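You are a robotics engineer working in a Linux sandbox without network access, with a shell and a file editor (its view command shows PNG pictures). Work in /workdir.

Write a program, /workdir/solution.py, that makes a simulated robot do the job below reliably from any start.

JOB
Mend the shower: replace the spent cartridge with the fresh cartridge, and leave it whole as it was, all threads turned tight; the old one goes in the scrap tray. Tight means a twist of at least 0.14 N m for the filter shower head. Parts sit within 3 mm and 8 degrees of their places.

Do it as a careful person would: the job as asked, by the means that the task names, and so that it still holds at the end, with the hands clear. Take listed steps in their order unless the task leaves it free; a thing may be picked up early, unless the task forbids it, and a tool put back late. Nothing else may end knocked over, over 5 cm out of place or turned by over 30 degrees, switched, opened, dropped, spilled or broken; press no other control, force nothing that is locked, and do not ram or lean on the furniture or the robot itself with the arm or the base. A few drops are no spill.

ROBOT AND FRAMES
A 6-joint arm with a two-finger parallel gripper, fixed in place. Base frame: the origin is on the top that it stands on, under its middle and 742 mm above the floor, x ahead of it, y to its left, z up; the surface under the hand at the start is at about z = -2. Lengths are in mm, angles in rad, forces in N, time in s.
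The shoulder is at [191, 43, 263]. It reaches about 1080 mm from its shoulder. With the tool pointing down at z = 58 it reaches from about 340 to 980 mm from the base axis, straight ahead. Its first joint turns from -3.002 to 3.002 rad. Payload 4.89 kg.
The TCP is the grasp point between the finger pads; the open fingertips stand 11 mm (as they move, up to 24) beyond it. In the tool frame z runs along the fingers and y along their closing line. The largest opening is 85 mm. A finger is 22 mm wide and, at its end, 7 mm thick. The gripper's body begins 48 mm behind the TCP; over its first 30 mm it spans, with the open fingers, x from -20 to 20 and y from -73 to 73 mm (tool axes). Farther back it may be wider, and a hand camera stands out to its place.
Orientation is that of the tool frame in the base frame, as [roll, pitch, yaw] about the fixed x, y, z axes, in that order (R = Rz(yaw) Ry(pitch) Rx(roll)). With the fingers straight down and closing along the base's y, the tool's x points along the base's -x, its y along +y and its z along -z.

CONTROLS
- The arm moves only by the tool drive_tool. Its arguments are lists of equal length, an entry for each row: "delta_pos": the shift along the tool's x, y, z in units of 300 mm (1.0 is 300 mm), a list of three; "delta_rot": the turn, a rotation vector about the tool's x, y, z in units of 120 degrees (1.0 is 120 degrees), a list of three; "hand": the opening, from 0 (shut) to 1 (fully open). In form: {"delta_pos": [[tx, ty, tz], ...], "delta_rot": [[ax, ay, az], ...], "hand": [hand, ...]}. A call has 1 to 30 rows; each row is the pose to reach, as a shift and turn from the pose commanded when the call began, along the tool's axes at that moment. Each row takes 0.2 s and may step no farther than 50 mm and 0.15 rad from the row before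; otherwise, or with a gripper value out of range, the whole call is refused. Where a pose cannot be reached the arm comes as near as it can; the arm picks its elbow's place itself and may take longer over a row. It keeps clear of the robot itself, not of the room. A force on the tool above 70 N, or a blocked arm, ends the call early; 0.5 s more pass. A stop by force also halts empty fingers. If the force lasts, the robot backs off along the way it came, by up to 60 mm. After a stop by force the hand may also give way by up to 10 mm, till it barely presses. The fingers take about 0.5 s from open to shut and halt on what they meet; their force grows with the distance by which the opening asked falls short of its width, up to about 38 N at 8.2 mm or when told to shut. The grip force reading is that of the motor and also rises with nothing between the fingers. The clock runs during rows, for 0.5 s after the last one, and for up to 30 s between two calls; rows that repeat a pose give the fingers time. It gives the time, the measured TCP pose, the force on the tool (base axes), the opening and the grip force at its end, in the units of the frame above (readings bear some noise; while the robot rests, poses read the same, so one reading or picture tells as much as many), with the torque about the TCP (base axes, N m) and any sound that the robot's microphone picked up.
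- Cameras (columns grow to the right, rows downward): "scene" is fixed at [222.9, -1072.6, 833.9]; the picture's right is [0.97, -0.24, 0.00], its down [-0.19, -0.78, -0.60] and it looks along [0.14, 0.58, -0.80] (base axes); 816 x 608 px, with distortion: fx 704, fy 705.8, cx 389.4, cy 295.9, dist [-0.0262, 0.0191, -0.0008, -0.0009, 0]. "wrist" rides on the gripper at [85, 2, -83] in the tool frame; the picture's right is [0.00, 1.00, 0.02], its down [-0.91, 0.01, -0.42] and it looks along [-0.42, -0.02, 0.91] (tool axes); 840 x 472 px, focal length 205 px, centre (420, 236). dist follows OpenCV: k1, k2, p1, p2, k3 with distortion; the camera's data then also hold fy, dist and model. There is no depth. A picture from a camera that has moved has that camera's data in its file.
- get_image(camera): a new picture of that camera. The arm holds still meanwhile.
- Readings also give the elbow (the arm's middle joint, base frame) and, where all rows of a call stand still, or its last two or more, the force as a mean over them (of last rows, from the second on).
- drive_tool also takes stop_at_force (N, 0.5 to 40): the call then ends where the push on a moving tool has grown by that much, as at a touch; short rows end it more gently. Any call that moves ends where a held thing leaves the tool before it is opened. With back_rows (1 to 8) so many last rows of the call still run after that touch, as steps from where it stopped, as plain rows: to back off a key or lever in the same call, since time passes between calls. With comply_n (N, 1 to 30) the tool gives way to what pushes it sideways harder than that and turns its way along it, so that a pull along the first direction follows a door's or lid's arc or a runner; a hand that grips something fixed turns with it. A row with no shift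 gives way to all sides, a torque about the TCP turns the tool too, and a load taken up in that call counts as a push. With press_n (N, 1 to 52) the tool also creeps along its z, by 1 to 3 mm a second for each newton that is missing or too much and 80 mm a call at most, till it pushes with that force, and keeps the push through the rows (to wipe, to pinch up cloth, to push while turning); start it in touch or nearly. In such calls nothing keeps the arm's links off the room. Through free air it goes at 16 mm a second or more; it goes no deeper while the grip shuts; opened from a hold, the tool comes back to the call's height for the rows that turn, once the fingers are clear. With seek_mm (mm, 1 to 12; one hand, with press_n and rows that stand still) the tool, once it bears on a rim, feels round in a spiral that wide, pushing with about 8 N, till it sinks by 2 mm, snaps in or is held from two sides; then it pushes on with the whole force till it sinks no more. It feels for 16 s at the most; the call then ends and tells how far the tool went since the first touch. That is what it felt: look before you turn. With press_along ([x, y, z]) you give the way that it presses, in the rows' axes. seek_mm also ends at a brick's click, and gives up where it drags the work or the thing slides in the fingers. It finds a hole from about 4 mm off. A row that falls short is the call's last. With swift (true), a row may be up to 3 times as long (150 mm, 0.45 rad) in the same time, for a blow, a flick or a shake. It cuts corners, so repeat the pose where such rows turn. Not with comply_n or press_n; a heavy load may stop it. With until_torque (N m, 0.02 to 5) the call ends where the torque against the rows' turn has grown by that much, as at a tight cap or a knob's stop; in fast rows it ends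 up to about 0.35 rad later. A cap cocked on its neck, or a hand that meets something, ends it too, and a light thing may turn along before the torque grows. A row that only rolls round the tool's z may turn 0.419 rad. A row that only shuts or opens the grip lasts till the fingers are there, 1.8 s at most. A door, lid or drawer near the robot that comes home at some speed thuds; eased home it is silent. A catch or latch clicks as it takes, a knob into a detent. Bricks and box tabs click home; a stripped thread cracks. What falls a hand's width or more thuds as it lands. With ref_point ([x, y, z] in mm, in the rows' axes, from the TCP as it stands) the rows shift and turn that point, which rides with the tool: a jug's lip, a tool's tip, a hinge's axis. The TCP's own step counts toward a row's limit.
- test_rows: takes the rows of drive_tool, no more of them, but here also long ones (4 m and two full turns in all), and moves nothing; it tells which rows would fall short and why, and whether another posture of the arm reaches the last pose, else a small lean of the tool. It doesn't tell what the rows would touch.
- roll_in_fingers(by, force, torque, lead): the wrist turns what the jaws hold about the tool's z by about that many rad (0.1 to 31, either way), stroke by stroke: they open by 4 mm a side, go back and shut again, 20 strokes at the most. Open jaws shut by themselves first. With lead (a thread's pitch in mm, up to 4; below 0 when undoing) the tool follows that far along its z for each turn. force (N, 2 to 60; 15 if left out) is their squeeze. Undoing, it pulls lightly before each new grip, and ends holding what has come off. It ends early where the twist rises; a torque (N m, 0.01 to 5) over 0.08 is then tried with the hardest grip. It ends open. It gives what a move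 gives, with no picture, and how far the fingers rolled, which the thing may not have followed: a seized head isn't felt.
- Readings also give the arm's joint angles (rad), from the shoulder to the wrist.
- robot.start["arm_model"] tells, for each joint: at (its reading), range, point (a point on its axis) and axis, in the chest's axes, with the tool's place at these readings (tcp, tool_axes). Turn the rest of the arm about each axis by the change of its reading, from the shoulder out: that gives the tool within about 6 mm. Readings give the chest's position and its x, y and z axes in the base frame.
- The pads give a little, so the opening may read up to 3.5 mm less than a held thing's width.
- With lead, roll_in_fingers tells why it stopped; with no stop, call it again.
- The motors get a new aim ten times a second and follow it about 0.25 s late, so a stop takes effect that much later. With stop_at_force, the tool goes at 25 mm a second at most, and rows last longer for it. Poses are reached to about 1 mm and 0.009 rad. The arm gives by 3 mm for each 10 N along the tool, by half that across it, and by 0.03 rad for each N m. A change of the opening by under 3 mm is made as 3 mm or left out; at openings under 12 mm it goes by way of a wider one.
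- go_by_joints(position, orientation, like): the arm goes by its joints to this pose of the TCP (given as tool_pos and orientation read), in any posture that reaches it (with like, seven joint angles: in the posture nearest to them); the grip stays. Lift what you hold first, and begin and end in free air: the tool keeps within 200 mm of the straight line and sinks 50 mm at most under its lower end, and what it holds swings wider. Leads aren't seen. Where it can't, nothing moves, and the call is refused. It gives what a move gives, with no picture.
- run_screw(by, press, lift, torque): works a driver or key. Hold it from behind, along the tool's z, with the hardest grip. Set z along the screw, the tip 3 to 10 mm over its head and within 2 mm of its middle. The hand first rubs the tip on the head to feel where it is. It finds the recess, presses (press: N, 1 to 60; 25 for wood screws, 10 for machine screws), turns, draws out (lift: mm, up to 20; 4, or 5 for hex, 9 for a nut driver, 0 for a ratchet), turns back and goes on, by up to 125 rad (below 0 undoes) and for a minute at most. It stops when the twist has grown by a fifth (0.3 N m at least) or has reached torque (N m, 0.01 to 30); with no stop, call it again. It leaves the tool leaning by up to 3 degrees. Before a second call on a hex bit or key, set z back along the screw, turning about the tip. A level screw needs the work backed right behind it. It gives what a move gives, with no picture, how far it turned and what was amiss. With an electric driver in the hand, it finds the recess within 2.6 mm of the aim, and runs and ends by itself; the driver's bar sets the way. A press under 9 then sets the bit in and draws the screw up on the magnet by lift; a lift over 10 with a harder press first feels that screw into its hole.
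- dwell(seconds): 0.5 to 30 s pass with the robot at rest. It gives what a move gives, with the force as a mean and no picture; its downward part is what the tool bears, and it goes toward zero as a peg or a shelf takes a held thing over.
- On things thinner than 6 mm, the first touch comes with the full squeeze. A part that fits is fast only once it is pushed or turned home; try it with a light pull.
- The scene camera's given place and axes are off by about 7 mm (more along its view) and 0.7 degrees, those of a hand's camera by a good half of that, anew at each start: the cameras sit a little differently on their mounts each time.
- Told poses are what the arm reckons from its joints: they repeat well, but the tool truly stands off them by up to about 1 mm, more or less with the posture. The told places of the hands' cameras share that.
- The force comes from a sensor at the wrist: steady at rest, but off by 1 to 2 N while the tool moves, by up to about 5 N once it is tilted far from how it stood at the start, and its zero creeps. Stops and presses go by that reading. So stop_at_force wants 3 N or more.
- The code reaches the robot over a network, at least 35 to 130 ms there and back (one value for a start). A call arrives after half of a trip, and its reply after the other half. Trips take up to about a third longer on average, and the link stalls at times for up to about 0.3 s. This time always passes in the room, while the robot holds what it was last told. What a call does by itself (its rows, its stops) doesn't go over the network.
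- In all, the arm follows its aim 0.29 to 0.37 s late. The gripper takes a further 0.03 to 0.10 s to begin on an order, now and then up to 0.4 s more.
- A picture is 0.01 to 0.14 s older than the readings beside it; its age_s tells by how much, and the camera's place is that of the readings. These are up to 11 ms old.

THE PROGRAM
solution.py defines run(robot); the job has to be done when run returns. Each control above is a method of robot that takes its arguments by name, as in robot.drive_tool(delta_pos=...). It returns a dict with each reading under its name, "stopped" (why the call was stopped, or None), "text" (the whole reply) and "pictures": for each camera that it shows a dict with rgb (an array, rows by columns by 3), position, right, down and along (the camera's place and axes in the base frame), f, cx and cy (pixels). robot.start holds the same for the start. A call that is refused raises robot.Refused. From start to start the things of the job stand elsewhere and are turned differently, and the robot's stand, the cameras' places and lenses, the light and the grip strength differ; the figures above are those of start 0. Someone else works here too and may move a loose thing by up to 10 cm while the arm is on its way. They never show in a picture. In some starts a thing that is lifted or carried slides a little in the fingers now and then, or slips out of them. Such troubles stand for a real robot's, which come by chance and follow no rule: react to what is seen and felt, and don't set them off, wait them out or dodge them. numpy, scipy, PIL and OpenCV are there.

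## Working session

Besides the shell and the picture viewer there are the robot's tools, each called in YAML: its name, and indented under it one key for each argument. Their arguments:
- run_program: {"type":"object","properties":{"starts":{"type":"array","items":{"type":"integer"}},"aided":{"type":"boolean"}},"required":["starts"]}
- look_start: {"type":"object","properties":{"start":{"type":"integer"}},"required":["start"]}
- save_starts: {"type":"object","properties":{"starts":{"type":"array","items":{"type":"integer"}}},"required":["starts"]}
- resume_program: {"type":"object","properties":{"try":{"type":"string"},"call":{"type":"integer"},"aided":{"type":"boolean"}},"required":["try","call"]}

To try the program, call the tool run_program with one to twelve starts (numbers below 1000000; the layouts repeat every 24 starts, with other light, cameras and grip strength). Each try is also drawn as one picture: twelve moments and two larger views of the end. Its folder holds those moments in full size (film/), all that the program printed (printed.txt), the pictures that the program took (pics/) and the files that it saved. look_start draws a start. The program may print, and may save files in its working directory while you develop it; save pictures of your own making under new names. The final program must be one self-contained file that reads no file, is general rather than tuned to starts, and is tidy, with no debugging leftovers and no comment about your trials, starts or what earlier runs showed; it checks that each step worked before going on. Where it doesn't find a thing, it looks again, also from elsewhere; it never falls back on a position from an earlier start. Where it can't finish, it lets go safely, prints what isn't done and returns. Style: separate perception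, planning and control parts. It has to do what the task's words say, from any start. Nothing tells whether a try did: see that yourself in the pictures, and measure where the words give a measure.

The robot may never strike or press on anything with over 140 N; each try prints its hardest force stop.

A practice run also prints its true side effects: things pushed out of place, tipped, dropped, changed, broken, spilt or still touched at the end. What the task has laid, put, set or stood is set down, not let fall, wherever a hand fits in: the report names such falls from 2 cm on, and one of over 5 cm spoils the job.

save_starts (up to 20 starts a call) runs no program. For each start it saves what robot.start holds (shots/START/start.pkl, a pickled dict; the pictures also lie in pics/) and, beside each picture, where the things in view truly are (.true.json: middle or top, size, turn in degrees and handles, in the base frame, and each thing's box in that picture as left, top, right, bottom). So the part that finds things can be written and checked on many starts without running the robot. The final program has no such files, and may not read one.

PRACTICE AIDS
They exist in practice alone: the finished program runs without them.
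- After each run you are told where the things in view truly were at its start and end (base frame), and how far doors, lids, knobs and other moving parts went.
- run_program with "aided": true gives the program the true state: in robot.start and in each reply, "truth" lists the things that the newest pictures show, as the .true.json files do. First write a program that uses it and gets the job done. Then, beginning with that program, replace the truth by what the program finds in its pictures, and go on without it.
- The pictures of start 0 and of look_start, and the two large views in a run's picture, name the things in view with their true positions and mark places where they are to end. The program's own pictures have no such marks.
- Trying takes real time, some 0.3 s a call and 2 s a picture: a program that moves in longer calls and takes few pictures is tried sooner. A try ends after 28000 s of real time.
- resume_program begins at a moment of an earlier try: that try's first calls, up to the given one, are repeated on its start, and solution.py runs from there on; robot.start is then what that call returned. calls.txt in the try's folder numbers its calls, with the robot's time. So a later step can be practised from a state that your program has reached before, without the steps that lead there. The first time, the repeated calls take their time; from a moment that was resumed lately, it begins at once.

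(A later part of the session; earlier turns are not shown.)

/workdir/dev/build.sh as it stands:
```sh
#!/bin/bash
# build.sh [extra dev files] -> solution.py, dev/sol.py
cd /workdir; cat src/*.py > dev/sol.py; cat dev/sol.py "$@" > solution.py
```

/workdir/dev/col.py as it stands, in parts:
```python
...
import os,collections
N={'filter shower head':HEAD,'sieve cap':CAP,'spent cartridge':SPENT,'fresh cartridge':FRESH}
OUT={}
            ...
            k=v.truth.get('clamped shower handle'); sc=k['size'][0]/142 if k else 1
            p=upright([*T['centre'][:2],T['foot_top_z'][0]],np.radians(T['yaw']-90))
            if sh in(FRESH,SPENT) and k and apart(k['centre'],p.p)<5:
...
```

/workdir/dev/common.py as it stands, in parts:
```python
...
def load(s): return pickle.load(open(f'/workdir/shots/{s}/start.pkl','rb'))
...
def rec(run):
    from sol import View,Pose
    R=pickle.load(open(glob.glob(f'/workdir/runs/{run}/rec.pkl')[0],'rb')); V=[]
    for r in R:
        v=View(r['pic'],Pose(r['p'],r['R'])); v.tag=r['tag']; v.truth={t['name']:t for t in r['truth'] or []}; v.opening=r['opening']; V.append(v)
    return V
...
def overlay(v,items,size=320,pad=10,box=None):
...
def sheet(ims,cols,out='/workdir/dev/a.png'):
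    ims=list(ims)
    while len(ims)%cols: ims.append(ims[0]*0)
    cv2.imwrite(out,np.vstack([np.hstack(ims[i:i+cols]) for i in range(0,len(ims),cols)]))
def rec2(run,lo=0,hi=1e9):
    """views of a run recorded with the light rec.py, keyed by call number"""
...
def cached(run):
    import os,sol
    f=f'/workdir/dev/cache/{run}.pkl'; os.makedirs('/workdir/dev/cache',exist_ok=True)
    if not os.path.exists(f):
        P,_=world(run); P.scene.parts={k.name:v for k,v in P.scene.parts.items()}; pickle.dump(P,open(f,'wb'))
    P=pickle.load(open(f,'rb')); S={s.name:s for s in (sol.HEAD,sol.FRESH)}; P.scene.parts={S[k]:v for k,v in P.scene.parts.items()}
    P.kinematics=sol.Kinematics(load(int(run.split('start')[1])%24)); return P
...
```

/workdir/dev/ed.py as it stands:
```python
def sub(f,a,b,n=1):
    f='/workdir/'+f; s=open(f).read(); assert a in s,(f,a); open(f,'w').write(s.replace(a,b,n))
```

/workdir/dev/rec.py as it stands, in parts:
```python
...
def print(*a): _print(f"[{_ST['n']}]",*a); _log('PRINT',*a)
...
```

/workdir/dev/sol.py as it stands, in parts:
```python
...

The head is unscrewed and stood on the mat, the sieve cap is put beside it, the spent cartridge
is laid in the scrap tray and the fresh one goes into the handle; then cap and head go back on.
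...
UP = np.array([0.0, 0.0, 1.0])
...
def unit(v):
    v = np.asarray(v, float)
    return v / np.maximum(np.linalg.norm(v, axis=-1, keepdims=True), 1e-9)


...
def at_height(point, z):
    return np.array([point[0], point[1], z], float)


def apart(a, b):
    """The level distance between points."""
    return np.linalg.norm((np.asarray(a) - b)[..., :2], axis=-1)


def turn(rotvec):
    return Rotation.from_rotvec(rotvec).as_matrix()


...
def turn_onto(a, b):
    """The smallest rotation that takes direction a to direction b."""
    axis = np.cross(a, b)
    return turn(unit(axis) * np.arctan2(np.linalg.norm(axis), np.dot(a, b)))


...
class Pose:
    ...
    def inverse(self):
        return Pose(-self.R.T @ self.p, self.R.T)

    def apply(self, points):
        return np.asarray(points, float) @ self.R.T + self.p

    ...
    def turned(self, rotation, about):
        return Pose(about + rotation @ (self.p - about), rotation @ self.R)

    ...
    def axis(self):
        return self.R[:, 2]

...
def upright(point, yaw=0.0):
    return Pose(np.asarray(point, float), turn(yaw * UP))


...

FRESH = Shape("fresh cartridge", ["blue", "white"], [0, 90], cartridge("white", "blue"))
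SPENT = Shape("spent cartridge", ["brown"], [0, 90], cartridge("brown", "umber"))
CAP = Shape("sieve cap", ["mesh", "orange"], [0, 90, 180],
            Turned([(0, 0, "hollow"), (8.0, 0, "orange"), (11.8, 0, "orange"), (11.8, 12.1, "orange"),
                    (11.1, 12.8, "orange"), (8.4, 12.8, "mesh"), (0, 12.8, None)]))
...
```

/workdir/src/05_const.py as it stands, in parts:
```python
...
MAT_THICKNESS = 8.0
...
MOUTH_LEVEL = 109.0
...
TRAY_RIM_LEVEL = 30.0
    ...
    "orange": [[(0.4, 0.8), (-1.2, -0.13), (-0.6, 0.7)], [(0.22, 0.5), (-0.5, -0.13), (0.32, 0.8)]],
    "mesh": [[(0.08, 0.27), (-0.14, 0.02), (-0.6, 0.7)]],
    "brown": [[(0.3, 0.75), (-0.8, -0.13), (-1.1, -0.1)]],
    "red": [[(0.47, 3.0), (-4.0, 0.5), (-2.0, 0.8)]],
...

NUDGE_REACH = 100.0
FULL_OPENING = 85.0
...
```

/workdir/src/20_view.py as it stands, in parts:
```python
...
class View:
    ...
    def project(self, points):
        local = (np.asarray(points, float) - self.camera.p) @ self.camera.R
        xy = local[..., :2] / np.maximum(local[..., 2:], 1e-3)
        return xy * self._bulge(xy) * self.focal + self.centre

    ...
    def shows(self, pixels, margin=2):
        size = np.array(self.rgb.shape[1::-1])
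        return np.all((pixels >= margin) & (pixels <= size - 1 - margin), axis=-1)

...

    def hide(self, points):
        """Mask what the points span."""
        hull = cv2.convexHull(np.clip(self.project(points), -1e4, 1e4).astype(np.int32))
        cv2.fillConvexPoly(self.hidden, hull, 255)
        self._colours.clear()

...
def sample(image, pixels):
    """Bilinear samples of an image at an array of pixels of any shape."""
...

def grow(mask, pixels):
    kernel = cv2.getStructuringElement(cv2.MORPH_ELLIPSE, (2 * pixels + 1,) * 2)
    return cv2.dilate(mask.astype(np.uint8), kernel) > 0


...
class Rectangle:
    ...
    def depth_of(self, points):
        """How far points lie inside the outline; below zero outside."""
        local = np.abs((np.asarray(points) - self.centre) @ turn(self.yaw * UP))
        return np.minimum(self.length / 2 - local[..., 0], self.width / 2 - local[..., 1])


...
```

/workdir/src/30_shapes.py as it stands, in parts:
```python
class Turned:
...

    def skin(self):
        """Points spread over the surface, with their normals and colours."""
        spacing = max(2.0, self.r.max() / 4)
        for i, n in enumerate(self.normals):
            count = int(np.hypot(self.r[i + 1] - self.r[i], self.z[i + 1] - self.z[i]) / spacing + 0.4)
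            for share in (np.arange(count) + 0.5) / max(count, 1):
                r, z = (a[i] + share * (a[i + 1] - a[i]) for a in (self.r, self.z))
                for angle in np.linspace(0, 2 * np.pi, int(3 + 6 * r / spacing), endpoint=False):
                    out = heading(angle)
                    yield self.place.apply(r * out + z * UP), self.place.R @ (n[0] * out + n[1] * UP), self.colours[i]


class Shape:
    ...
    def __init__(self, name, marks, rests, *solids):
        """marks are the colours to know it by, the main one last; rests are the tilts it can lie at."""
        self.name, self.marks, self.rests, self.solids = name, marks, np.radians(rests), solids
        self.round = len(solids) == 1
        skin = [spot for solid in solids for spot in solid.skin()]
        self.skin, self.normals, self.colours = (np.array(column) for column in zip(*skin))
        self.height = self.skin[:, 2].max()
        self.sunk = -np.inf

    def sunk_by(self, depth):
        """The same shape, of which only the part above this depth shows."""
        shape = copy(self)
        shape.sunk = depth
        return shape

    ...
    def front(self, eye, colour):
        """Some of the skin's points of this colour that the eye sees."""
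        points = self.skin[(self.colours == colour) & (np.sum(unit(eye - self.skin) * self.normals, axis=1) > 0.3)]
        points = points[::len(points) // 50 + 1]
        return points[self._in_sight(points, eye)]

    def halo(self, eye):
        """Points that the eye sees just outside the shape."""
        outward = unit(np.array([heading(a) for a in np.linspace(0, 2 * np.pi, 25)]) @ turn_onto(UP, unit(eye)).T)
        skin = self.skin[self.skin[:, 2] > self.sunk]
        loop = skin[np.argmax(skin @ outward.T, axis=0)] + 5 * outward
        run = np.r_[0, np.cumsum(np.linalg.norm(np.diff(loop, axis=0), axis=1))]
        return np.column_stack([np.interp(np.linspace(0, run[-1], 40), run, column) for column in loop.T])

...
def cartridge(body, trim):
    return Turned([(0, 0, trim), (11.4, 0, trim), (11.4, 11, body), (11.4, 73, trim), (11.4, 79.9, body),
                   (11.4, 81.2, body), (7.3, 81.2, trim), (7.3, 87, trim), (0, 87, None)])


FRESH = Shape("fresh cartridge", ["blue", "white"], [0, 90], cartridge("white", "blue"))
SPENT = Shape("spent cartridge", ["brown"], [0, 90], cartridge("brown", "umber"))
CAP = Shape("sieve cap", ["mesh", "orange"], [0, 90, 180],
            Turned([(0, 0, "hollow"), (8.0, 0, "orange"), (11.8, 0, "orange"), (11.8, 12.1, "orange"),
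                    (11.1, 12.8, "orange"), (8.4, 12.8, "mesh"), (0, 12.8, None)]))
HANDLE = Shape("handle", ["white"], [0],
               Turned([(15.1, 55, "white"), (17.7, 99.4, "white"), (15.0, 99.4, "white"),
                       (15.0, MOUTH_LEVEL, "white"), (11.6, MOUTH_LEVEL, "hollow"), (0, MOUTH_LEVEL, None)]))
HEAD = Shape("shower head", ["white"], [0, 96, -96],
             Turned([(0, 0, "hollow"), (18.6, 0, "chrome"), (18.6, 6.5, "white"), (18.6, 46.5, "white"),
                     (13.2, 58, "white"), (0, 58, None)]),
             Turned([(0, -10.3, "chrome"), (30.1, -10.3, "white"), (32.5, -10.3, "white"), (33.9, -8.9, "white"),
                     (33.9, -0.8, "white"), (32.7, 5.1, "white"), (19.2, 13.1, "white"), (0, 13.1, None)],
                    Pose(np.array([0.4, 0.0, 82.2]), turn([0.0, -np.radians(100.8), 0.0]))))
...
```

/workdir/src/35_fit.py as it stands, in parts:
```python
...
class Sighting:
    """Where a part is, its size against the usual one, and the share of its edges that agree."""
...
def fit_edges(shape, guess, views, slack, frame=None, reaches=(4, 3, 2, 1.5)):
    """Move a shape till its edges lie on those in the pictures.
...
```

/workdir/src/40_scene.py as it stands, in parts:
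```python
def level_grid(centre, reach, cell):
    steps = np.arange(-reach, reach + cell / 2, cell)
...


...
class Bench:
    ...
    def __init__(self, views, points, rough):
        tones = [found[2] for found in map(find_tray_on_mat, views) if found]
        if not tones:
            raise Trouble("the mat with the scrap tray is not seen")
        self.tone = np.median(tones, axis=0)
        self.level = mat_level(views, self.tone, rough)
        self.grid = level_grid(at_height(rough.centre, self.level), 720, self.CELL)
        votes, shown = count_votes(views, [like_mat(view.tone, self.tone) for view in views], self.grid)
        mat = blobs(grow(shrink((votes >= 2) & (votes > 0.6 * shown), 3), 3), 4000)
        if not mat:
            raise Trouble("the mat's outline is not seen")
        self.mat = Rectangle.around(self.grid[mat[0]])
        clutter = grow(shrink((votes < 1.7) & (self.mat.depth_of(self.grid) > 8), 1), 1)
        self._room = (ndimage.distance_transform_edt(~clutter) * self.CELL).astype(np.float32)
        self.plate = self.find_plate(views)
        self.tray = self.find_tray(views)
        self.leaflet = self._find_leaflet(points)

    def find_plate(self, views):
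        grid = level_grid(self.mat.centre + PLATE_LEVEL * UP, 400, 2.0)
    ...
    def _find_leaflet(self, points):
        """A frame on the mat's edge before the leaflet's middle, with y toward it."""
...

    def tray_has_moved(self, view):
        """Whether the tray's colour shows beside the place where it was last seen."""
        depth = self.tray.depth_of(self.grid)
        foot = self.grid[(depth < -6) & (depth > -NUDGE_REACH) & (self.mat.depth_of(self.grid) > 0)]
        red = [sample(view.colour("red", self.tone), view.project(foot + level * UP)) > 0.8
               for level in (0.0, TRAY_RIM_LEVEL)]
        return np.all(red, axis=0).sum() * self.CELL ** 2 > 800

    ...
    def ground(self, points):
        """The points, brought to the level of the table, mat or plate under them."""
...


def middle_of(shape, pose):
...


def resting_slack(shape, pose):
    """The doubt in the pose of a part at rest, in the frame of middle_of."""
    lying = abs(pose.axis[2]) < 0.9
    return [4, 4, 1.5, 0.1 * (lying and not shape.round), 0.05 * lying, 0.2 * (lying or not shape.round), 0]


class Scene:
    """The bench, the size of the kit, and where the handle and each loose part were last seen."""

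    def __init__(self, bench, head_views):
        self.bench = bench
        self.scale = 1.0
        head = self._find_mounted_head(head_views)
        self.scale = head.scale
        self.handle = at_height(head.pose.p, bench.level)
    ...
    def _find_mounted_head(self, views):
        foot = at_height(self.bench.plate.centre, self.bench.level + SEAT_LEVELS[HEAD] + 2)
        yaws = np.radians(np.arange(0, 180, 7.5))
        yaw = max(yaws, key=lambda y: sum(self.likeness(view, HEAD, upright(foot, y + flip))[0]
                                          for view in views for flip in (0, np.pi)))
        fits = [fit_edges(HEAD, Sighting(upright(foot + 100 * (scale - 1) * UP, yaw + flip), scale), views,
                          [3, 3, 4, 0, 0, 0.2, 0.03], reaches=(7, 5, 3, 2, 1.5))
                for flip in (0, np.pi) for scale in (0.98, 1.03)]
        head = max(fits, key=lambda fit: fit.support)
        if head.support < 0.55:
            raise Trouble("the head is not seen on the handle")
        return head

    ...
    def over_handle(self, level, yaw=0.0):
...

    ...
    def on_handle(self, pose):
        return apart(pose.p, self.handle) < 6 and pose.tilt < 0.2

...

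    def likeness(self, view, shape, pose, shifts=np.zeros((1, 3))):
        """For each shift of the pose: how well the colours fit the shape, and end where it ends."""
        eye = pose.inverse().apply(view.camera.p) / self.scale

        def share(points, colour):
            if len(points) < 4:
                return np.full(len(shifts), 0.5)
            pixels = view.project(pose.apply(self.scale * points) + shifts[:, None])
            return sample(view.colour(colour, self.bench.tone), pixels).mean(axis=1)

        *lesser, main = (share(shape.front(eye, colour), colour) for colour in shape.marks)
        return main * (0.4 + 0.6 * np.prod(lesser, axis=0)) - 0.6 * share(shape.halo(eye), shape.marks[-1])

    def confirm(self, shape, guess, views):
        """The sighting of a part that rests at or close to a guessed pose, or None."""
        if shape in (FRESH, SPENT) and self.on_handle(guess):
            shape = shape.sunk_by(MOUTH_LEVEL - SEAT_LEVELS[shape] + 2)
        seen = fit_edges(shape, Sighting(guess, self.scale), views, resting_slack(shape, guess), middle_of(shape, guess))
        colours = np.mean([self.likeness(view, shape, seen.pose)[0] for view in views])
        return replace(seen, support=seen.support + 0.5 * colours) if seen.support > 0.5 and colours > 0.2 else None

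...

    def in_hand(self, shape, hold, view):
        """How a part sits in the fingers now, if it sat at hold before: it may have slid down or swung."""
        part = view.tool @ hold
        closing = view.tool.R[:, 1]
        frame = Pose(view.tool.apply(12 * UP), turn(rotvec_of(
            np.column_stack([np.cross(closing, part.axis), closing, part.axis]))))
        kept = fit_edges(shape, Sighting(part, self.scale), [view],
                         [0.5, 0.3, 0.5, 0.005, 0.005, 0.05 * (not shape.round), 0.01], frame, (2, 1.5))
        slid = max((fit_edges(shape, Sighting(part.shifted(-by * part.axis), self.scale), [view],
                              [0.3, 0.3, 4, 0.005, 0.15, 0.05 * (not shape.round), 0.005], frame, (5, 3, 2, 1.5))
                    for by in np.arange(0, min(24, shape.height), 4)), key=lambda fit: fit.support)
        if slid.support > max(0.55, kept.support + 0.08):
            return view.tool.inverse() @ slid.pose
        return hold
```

View /workdir/dev/a.png

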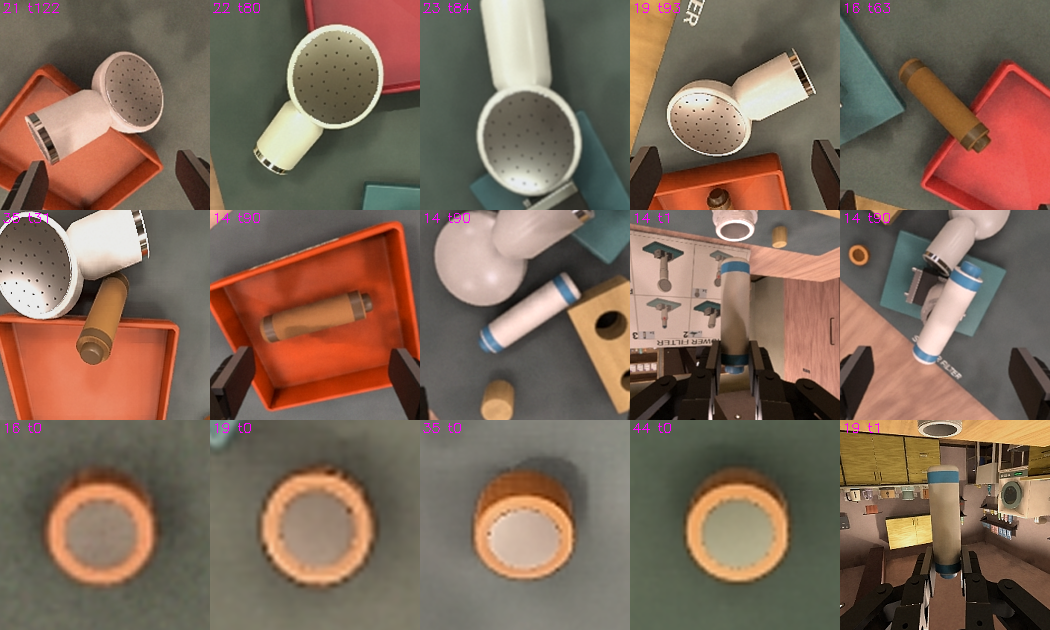

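```bash
cd /workdir && cp -r src dev/src_v1 && PYTHONPATH=dev python - <<'EOF'
from ed import sub
f='src/30_shapes.py'
sub(f,'''    def skin(self):
        """Points spread over the surface, with their normals and colours."""
        spacing = max(2.0, self.r.max() / 4)
''','''    def skin(self, spacing):
        """Points spread over the surface, with their normals and colours."""
''')
sub(f,'solid.skin()]','solid.skin(solids[0].r.max() / 4)]')
f='src/40_scene.py'
s=open(f).read()
a=s.index('def resting_slack'); b=s.index('class Scene'); s=s[:a]+s[b:]
a=s.index('    def confirm('); b=s.index('    def in_hand(')
s=s[:a]+'''    def confirm(self, shape, guess, views, doubt=4.0):
        """The sighting of a part at or close to a guessed pose, or None. If the guess is plumb, it stays so."""
        if shape in (FRESH, SPENT) and self.on_handle(guess):
            shape = shape.sunk_by((self.over_handle(MOUTH_LEVEL + 2).p[2] - guess.p[2]) / self.scale)
        askew = abs(guess.axis[2]) < 0.9999
        slack = doubt * np.array([1, 1, 0.4 + 0.6 * askew, 0.04 * askew, 0.04 * askew, 0.05 * (not shape.round), 0])
        seen = fit_edges(shape, Sighting(guess, self.scale), views, slack, guess @ upright(shape.height / 2 * UP))
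        colours = np.mean([self.likeness(view, shape, seen.pose) for view in views])
        return replace(seen, support=seen.support + 0.5 * colours) if seen.support > 0.5 and colours > 0.15 else None

    def _evidence(self, view, shape, colour, centre):
        """For each pixel, from 1 to -1: whether it shows a small thing of this colour that is no known one."""
        mask = view.colour(colour, self.bench.tone)
        if shape is SPENT:
            mask = mask * self.bench.unlike_tray(view)
        span = int((1.5 * shape.height + 40) * view.focal[0] / np.linalg.norm(view.camera.p - centre))
        known = view.hidden > 0
        for other, pose in [(HANDLE, upright(self.handle)), *self.parts.items()]:
            if other is not shape and not self.on_handle(pose) or other is HEAD is not shape or other is HANDLE:
                known = known | view.cover(self.skin(other, pose))
        return np.maximum(2 * mask - 1 - 1.5 * cv2.blur(mask * ~known, (span, span)), -1) * ~known

    def search(self, shape, views, centre, reach):
        """The best sighting of a part that stands or lies anyhow within reach of centre, or None."""
        bench = self.bench
        spots = bench.ground(level_grid(centre, reach, 6.0).reshape(-1, 3))
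        spots = spots[(bench.mat.depth_of(spots) > -150) & (bench.leaflet.inverse().apply(spots)[:, 1] < 45)]
        cells = [spots + z * UP for z in np.arange(5, shape.height + 30, 6)]
        cells += [spots[apart(spots, self.handle) < 40] + z * UP for z in np.arange(45, shape.height + 150, 6)]
        evidence = [{colour: self._evidence(view, shape, colour, centre) for colour in shape.marks} for view in views]
        guesses = guess_poses(shape, self.scale, views, evidence, np.vstack(cells), bench.level - MAT_THICKNESS)
        sightings = [self.confirm(shape, pose, views) for pose in guesses]
        seen = max(filter(None, sightings), key=lambda seen: seen.support, default=None)
        if seen is not None and abs(seen.pose.axis[2]) > 0.97:
            righting = turn_onto(seen.pose.axis, np.sign(seen.pose.axis[2]) * UP)
            plumb = self.confirm(shape, seen.pose.turned(righting, middle_of(shape, seen.pose).p), views)
            if plumb is not None and plumb.support > seen.support - 0.12:
                return plumb
        return seen

    def find(self, shape, views, expected):
        """A part's pose, where it is expected or as far off as it may have been moved; or None."""
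        seen = self.confirm(shape, expected, views)
        if seen is None or seen.support < 0.9:
            sightings = [seen, self.search(shape, views, middle_of(shape, expected).p, 1.6 * NUDGE_REACH)]
            seen = max(filter(None, sightings), key=lambda seen: seen.support, default=None)
        return seen and seen.pose

'''+s[b:]
open(f,'w').write(s)
a=s.index('    def likeness('); b=s.index('    def confirm(')
s=s[:a]+'''    def likeness(self, view, shape, pose):
        """How well the colours in a picture fit the shape, and end where it ends."""
        eye = pose.inverse().apply(view.camera.p) / self.scale

        def share(points, colour):
            pixels = view.project(pose.apply(self.scale * points))
            return sample(self.bench.marked(view, colour), pixels).mean() if len(points) > 3 else 0.5

        *lesser, main = (share(shape.front(eye, colour), colour) for colour in shape.marks)
        return main * (0.4 + 0.6 * np.prod(lesser)) - 0.6 * share(shape.halo(eye), shape.marks[-1])

'''+s[b:]
s=s.replace("upright(foot, y + flip))[0]","upright(foot, y + flip))")
s=s.replace('''        mask = view.colour(colour, self.bench.tone)
        if shape is SPENT:
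            mask = mask * self.bench.unlike_tray(view)
''','''        mask = self.bench.marked(view, colour)
''')
open(f,'w').write(s)
sub(f,'''        self.leaflet = self._find_leaflet(points)
''','''        self.leaflet = self._find_leaflet(points)
        self._tray_tones = self._learn_tray(views)
''')
sub(f,'''    def tray_has_moved(''','''    def _learn_tray(self, views):
        """A table of the tones that the tray shows."""
        inside = self.grid[self.tray.depth_of(self.grid) > 4] + TRAY_RIM_LEVEL * UP
        counts = np.zeros((TONE_BINS,) * 3, np.float32)
        for view in views:
            np.add.at(counts, tone_bins(view.tone[view.cover(inside) & (view.hidden == 0)] - self.tone), 1)
        return np.minimum(ndimage.gaussian_filter(counts, 0.7) / counts.sum() / 2e-3, 1)

    def marked(self, view, colour):
        """How much each pixel looks like a part's colour. Brown is easily mistaken for the tray's."""
        mask = view.colour(colour, self.tone)
        return mask * (1 - self._tray_tones[tone_bins(view.tone - self.tone)]) if colour == "brown" else mask

    def tray_has_moved(''')
sub(f,'''< 6 and pose.tilt < 0.2''','''< 6 and pose.tilt < 0.3 and pose.p[2] > self.bench.level + 30''')
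f='src/20_view.py'
sub(f,'''    def hide(self, points):
        """Mask what the points span."""
        hull = cv2.convexHull(np.clip(self.project(points), -1e4, 1e4).astype(np.int32))
        cv2.fillConvexPoly(self.hidden, hull, 255)
''','''    def cover(self, points):
        """The pixels that the points span."""
        hull = cv2.convexHull(np.clip(self.project(points), -1e4, 1e4).astype(np.int32))
        return cv2.fillConvexPoly(np.zeros_like(self.hidden), hull, 1) > 0

    def hide(self, points):
        self.hidden[self.cover(points)] = 255
''')
sub(f,'''def grow(mask''','''def tone_bins(tone):
    bins = np.clip(tone / [0.04, 0.06, 0.12] + TONE_BINS / 2, 0, TONE_BINS - 1).astype(int)
    return tuple(np.moveaxis(bins, -1, 0))


def grow(mask''')
sub('src/05_const.py','NUDGE_REACH =','TONE_BINS = 80\nNUDGE_REACH =')
s=open('src/35_fit.py').read()
s+='''
def guess_poses(shape, scale, views, evidence, cells, floor, count=8):
    """Poses in which a shape's colours agree best with the evidence, by a random search from likely cells."""
    rng = np.random.default_rng(0)
    chosen = rng.choice(np.flatnonzero(np.isin(shape.colours, shape.marks)), 100)
    middle = scale * shape.height / 2 * UP
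    skin, normals, colours = scale * shape.skin[chosen] - middle, shape.normals[chosen], shape.colours[chosen]

    def agreement(places, rotations):
        points = places[:, None] + skin @ rotations.transpose(0, 2, 1)
        total = np.minimum(points[..., 2].min(axis=1) - floor, 0) * len(views)
        for view, maps in zip(views, evidence):
            facing = np.maximum(np.einsum("ni,nij->nj", unit(view.camera.p - places), rotations) @ normals.T, 0)
            pixels = view.project(points)
            for colour, image in maps.items():
                total += np.sum(sample(image, pixels[:, colours == colour]) * facing[:, colours == colour], axis=1)
        return total

    votes = sum(sample(maps[shape.marks[-1]], view.project(cells)) for view, maps in zip(views, evidence))
    if votes.max() < 0.2 * len(views):
        return []
    rotations = Rotation.random(6000, random_state=0).as_matrix()
    places = rng.choice(cells[votes > 0.6 * votes.max()], 6000)
    places -= np.einsum("nij,nj->ni", rotations, 0.7 * rng.choice(skin, 6000))
    scores = agreement(places, rotations)
    for spread, kept in zip(np.geomspace(1.0, 0.1, 16), np.geomspace(120, 3 * count, 16).astype(int)):
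        best = np.argsort(-scores)[:kept]
        jolts = rng.normal(0, spread, (kept, 24, 6)) * np.linspace(0, 1, 24)[:, None]
        places = (places[best, None] + 6 * jolts[..., :3]).reshape(-1, 3)
        rotations = turn(0.45 * jolts[..., 3:].reshape(-1, 3)) @ np.repeat(rotations[best], 24, axis=0)
        scores = agreement(places, rotations)
        best = 24 * np.arange(kept) + scores.reshape(kept, 24).argmax(axis=1)
        places, rotations, scores = places[best], rotations[best], scores[best]
    poses = []
    for i in np.argsort(-scores):
        pose = Pose(places[i], rotations[i]) @ upright(-middle)
        probes = np.array([-middle, 2 * middle, middle + [40.0 * (not shape.round), 0, 0]])
        if all(np.abs(pose.apply(probes) - other.apply(probes)).max() > 6 for other in poses):
            poses.append(pose)
    return poses[:count]

'''
open('src/35_fit.py','w').write(s)
EOF
sleep 100; cat dev/cache.log; ls dev/cache | wc -l; pgrep -f cached | wc -l
```

```text
22
2
```

```bash
cd /workdir; while pgrep -f "cached\('" >/dev/null; do sleep 3; done; dev/build.sh; cd dev; cat > t.py <<'EOF'
from common import *; from sol import *
import os
for f in os.listdir('cache'):
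    P=pickle.load(open('cache/'+f,'rb')); sv=[v for v in rec2(f[:-4],0,40).values() if v.tag.endswith('survey/_pictures_from')][:12]
    b=P.scene.bench; b._tray_tones=b._learn_tray(sv); pickle.dump(P,open('cache/'+f,'wb'))
EOF
python t.py; cat > ts.py <<'EOF'
# search test: ts.py runprefix... ; one case per distinct resting place
from common import *; from sol import *
import os,time
N={'filter shower head':HEAD,'sieve cap':CAP,'spent cartridge':SPENT,'fresh cartridge':FRESH}
ims=[]; ok=bad=0; t0=time.time(); E=[]
for f in sorted(os.listdir('cache')):
    run=f[:-4]
    if not any(run.startswith(a) for a in sys.argv[1:]): continue
    s=cached(run).scene; R=[r for r in pickle.load(open(f'../runs/{run}/rec.pkl','rb')) if 'locate' in r['tag'] or 'hunt' in r['tag']]; done=[]
    for r,q in zip(R,R[1:]):
        if apart(r['p'],q['p'])>5 or q['n']-r['n']>3: continue
        T={t['name']:t for t in r['truth']+q['truth']}
        for n,sh in N.items():
            t=T.get(n)
            if not t or apart(t['centre'],r['p'])>110 or apart(t['centre'],s.handle)<5 or any(n==m and apart(c,t['centre'])<8 for m,c in done): continue
            done.append((n,t['centre'])); V=list(rec2(run,r['n'],q['n']).values())
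            s.parts={N[m]:upright([*u['centre'][:2],u['foot_top_z'][0]],np.radians(u['yaw']-90)) for m,u in T.items() if m in N and u['tilt']<4}
            seen=s.search(sh,V,at_height(r['p'],s.bench.level+20),160)
            e=seen and seen.pose.apply(s.scale*(58.2 if sh is HEAD else sh.height/2)*UP)-t['centre']; good=seen and np.linalg.norm(e)<3.5 and abs(np.degrees(seen.pose.tilt)-t['tilt'])<5 and (t['tilt']>1 or seen.pose.tilt<0.01)
            ok+=bool(good); bad+=not good
            if good: E.append((np.linalg.norm(e),seen.support))
            else:
                print(run,r['n'],sh.name,'tilt',t['tilt'],seen and f'{e} {np.degrees(seen.pose.tilt):.0f} sup {seen.support:.2f}')
                v=V[0]; p=v.project(np.array(t['centre'])); h=(30 if sh is CAP else 95)*v.focal[0]/np.linalg.norm(v.camera.p-t['centre']); ims.append(overlay(v,[(sh,seen)] if seen else [],180,0,[p-h,p+h]))
                v.rgb=np.repeat((127*(1+s._evidence(v,sh,sh.marks[-1],np.array(t['centre'])))).astype(np.uint8)[...,None],3,2); ims.append(overlay(v,[],180,0,[p-h,p+h]))
print('ok',ok,'bad',bad,(time.time()-t0)/(ok+bad),np.percentile(E,[0,10,50,90,100],axis=0).T)
if ims: sheet(ims[:24],6)
EOF
python ts.py 022 021
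```

```text
021_start12 211 spent cartridge tilt 90 None
021_start12 216 fresh cartridge tilt 0 None
021_start17 184 spent cartridge tilt 0 None
021_start18 189 spent cartridge tilt 0 None
022_start14 128 shower head tilt 108 None
022_start14 141 fresh cartridge tilt 0 None
022_start14 149 sieve cap tilt 180 None
022_start14 314 fresh cartridge tilt 90 None
022_start16 101 shower head tilt 93 None
022_start19 164 spent cartridge tilt 90 [ 4.98  0.25 -0.14] 89 sup 0.91
022_start19 182 spent cartridge tilt 90 [-2.    3.39  0.42] 90 sup 0.99
022_start19 201 fresh cartridge tilt 79 [ 2.5  1.3 -0.6] 103 sup 1.21
022_start19 219 fresh cartridge tilt 79 None
022_start19 221 fresh cartridge tilt 78 None
022_start19 224 fresh cartridge tilt 79 None
022_start21 177 shower head tilt 125 None
022_start21 182 shower head tilt 122 None
022_start23 139 shower head tilt 84 None
022_start35 103 shower head tilt 88 None
022_start35 151 spent cartridge tilt 31 None
022_start44 250 fresh cartridge tilt 0 [ 0.99 -0.54 -2.83] 180 sup 1.17
ok 26 bad 21 1.2476108175642946 [[0.19 0.46 1.24 2.48 3.39]
 [0.98 1.05 1.31 1.38 1.45]]
```

View /workdir/dev/a.png

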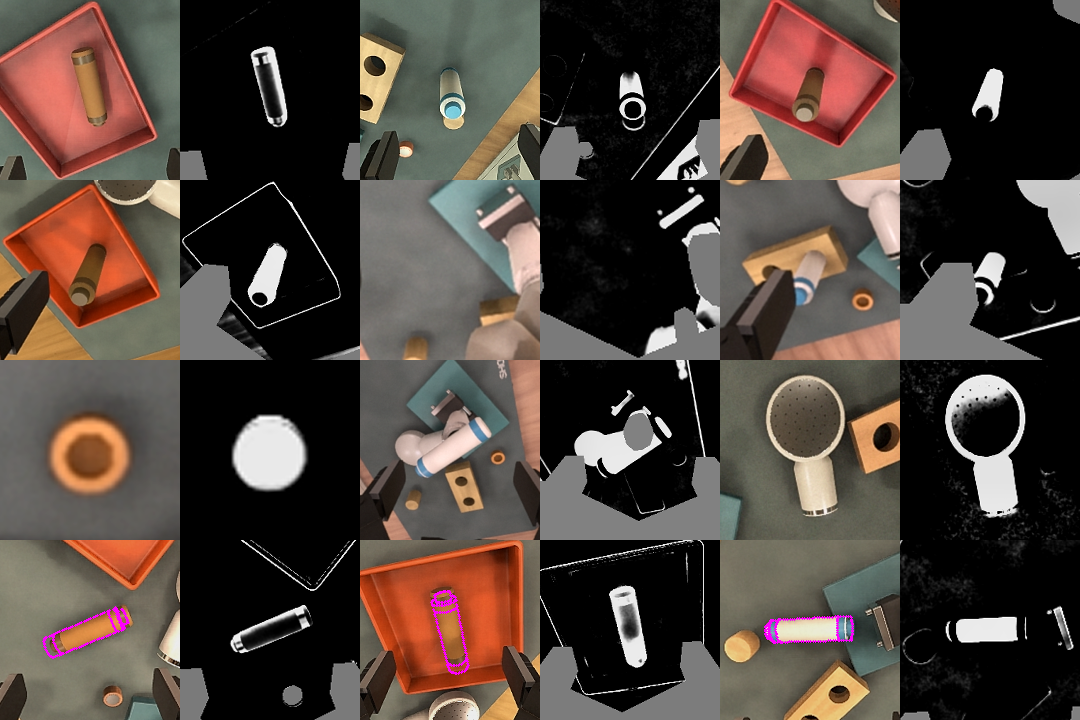

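```bash
cd /workdir && PYTHONPATH=dev python - <<'EOF'
from ed import sub
sub('src/05_const.py','(-0.8, -0.13), (-1.1, -0.1)','(-0.9, -0.1), (-1.2, 0.25)')
sub('src/05_const.py','"mesh": [[(0.08, 0.27), (-0.14, 0.02), (-0.6, 0.7)]]','"mesh": [[(0.0, 0.24), (-0.16, 0.08), (-0.7, 0.9)]]')
sub('src/30_shapes.py','cartridge("brown", "umber")','cartridge("brown", "brown")')
sub('src/30_shapes.py','''[(0, 0, "hollow"), (8.0, 0, "orange"), (11.8''','''[(0, 0, "orange"), (7.9, 0, "hollow"), (8.0, 0, "orange"), (11.8''')
EOF
dev/build.sh; cd dev; cat > t.py <<'EOF'
from common import *; from sol import *; import sol
g0=sol.guess_poses; G=[]
def g(*a): G[:]=g0(*a); return G
sol.guess_poses=g; ims=[]
for run,n,sh in [('021_start12',216,FRESH),('021_start17',184,SPENT),('022_start16',101,HEAD),('022_start21',182,HEAD)]:
    s=cached(run).scene; s.parts={}; V=list(rec2(run,n,n+3).values())[:2]; s.search(sh,V,at_height(V[0].tool.p,s.bench.level+20),160)
    print(run,[(int(np.degrees(p.tilt)),round(getattr(s.confirm(sh,p,V),'support',0),2)) for p in G])
    ims+=[overlay(v,[(sh,Sighting(p,s.scale))],170,20) for p in (G+[upright(V[0].tool.p)]*3)[:3] for v in V]
sheet(ims,6)
EOF
python t.py
```

```text
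021_start12 [(71, 0), (70, 0), (71, 0), (80, 0), (107, 0), (68, 0), (107, 0), (115, 0)]
021_start17 [(108, 0), (89, 0), (85, 0), (97, 0), (110, 0), (83, 0), (92, 0), (74, 0)]
022_start16 [(39, 0), (57, 0), (35, 0), (61, 0), (64, 0), (29, 0), (50, 0), (34, 0)]
022_start21 [(59, 0), (50, 0), (38, 0), (74, 0), (116, 0), (23, 0), (48, 0), (21, 0)]
```

View /workdir/dev/a.png

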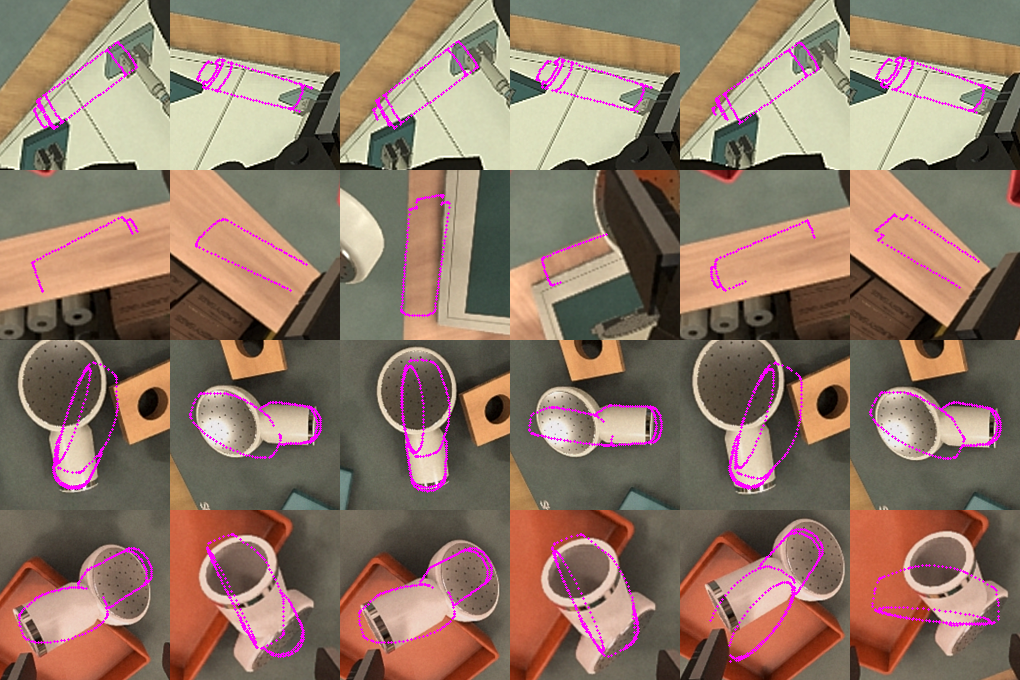

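```bash
cd /workdir && PYTHONPATH=dev python - <<'EOF'
from ed import sub
s=open('src/35_fit.py').read(); s=s[:s.index('def guess_poses')]
s+='''def likely_places(views, masks, cells, size, count=10):
    """The cells, well apart, at which the masks of all views show a thing of about this size."""
    votes = 0.0
    for view, mask in zip(views, masks):
        span = size * view.focal[0] / np.linalg.norm(view.camera.p - cells.mean(axis=0))
        spots = cv2.GaussianBlur(mask, (0, 0), span / 5) - cv2.blur(mask, (int(3 * span),) * 2)
        votes = votes + np.sqrt(np.maximum(sample(spots, view.project(cells)), 0))
    places = []
    while len(places) < count and votes.max() > 0.3 * len(views):
        places.append(cells[votes.argmax()])
        votes[np.linalg.norm(cells - places[-1], axis=1) < 1.5 * size] = 0
    return np.array(places)


def guess_poses(shape, scale, views, masks, seeds, floor, count=8):
    """Poses in which a shape covers its colours and is not surrounded by them, by a random search round seeds."""
    rng = np.random.default_rng(0)
    chosen = rng.permutation(len(shape.skin))[:160]
    middle = scale * shape.height / 2 * UP
    skin, normals, colours = scale * shape.skin[chosen] - middle, shape.normals[chosen], shape.colours[chosen]

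    def agreement(places, rotations):
        on, off = (places[:, None] + (skin + gap * normals) @ rotations.transpose(0, 2, 1) for gap in (0.0, 5.0))
        total = 0.05 * len(views) * np.minimum(on[..., 2].min(axis=1) - floor, 0)
        for view, marked in zip(views, masks):
            facing = np.einsum("ni,nij->nj", unit(view.camera.p - places), rotations) @ normals.T
            front, rim = (facing > 0.1) * np.isin(colours, shape.marks), np.exp(-(facing / 0.3) ** 2)
            pixels = view.project(on)
            inside = sum(sample(mask, pixels) * (colours == colour) for colour, mask in marked.items())
            outside = sample(marked[shape.marks[-1]], view.project(off))
            total += np.sum(inside * front, axis=1) / (front.sum(axis=1) + 1)
            total -= np.sum(outside * rim, axis=1) / (rim.sum(axis=1) + 1)
        return total

    def fittest(places, rotations, groups, kept):
        scores = agreement(places, rotations).reshape(groups, -1)
        best = (np.argsort(-scores)[:, :kept] + scores.shape[1] * np.arange(groups)[:, None]).ravel()
        best = best[np.argsort(-scores.ravel()[best])]
        return places[best], rotations[best]

    rotations = Rotation.random(800 * len(seeds), random_state=0).as_matrix()
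    places = np.repeat(seeds, 800, axis=0) - np.einsum("nij,nj->ni", rotations, 0.8 * rng.choice(skin, len(rotations)))
    places, rotations = fittest(places, rotations, len(seeds), 24)
    for spread, kept in zip(np.geomspace(1.0, 0.12, 18), np.geomspace(240, 4 * count, 18).astype(int)):
        places, rotations = (np.repeat(values[:kept], 24, axis=0) for values in (places, rotations))
        jolts = rng.normal(0, spread, (len(places), 6)) * np.resize(np.linspace(0, 1, 24), len(places))[:, None]
        places, rotations = fittest(places + 8 * jolts[:, :3], rotations @ turn(jolts[:, 3:] * [0.4, 0.4, 0.8]),
                                    len(places) // 24, 1)
    probes = np.array([0 * middle, 2 * middle, middle + [30.0 * (not shape.round), 0.0, 0.0]])
    poses = []
    for place, rotation in zip(places, rotations):
        pose = Pose(place, rotation) @ upright(-middle)
        if all(np.abs(pose.apply(probes) - other.apply(probes)).max() > 5 for other in poses):
            poses.append(pose)
    return poses[:count]


'''
open('src/35_fit.py','w').write(s)
f='src/40_scene.py'
s=open(f).read(); a=s.index('    def _evidence('); b=s.index('    def search(')
s=s[:a]+'''    def _unexplained(self, view, shape):
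        """Masks of a shape's colours, without the handle and the other parts."""
        others = [(other, pose) for other, pose in self.parts.items()
                  if other is not shape and (other is HEAD or not self.on_handle(pose))]
        known = np.any([view.cover(self.skin(*thing)) for thing in [(HANDLE, upright(self.handle))] + others], axis=0)
        return {colour: self.bench.marked(view, colour) * ~known for colour in shape.marks}

'''+s[b:]
a=s.index('        evidence = [{'); b=s.index('        sightings = [self.confirm(shape, pose, views) for')
s=s[:a]+'''        masks = [self._unexplained(view, shape) for view in views]
        seeds = likely_places(views, [mask[shape.marks[-1]] for mask in masks], np.vstack(cells), shape.width)
        if not len(seeds):
            return None
        guesses = guess_poses(shape, self.scale, views, masks, seeds, bench.level - MAT_THICKNESS)
        guesses += [pose @ shape.reversal(self.scale) for pose in guesses[:3]]
'''+s[b:]
open(f,'w').write(s)
sub('src/30_shapes.py','''        self.sunk = -np.inf
''','''        self.width = 2 * solids[0].r.max()
        self.sunk = -np.inf

    def reversal(self, scale):
        """The half turn after which the shape looks most like itself."""
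        if not self.round:
            return upright(np.zeros(3), np.pi)
        body = self.solids[0]
        return Pose(scale * body.z[body.r > 0.9 * body.r.max()].max() * UP, turn([np.pi, 0.0, 0.0]))
''')
sub('dev/ts.py',"127*(1+s._evidence(v,sh,sh.marks[-1],np.array(t['centre'])))","255*s._unexplained(v,sh)[sh.marks[-1]]")
sub('dev/ts.py',"if apart(r['p'],q['p'])>5","if r['opening']<80 or apart(r['p'],q['p'])>5")
EOF
dev/build.sh; cd dev; python ts.py 021 022
```

```text
021_start12 161 shower head tilt 0 None
021_start17 137 shower head tilt 0 None
021_start17 162 sieve cap tilt 0 [ 96.83 -73.96  21.9 ] 86 sup 1.00
021_start17 184 spent cartridge tilt 0 [-0.37  0.64 -5.86] 180 sup 1.29
021_start18 136 shower head tilt 93 None
021_start18 162 sieve cap tilt 0 [111.93 105.68  14.18] 77 sup 0.74
021_start18 193 fresh cartridge tilt 0 [ 0.17 -0.5   2.41] 180 sup 0.97
022_start14 128 shower head tilt 108 None
022_start14 149 sieve cap tilt 180 [ 1.09 -0.13  1.71] 164 sup 1.22
022_start14 314 fresh cartridge tilt 90 None
022_start16 101 shower head tilt 93 [4.05 0.41 9.95] 75 sup 0.91
022_start19 108 shower head tilt 93 [1.13 0.53 5.91] 83 sup 1.15
022_start19 186 fresh cartridge tilt 0 [ 1.15 -0.21  6.61] 0 sup 0.88
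022_start21 177 shower head tilt 125 None
022_start21 271 fresh cartridge tilt 0 [-0.25 -0.14  3.79] 180 sup 0.95
022_start22 112 shower head tilt 80 None
022_start23 139 shower head tilt 84 [-0.3  -7.2   0.65] 84 sup 0.93
022_start35 151 spent cartridge tilt 31 [-1.84 -2.21 -4.84] 149 sup 1.23
022_start44 143 shower head tilt 93 [ 0.58 -0.11  9.11] 92 sup 1.01
022_start44 234 fresh cartridge tilt 0 [-0.21 -0.88  3.97] 180 sup 0.98
ok 24 bad 20 4.616171565922824 [[0.27 0.4  0.78 1.31 1.97]
 [0.98 1.16 1.31 1.38 1.45]]
```

```bash
cd /workdir && wc -l src/*.py
```

```text
   28 src/00_head.py
   45 src/05_const.py
   95 src/10_geom.py
  185 src/20_view.py
   64 src/25_calib.py
  132 src/30_shapes.py
  131 src/35_fit.py
  265 src/40_scene.py
  106 src/50_kin.py
  222 src/55_plan.py
   82 src/70_arm.py
  193 src/75_hands.py
  247 src/90_job.py
 1795 total
```

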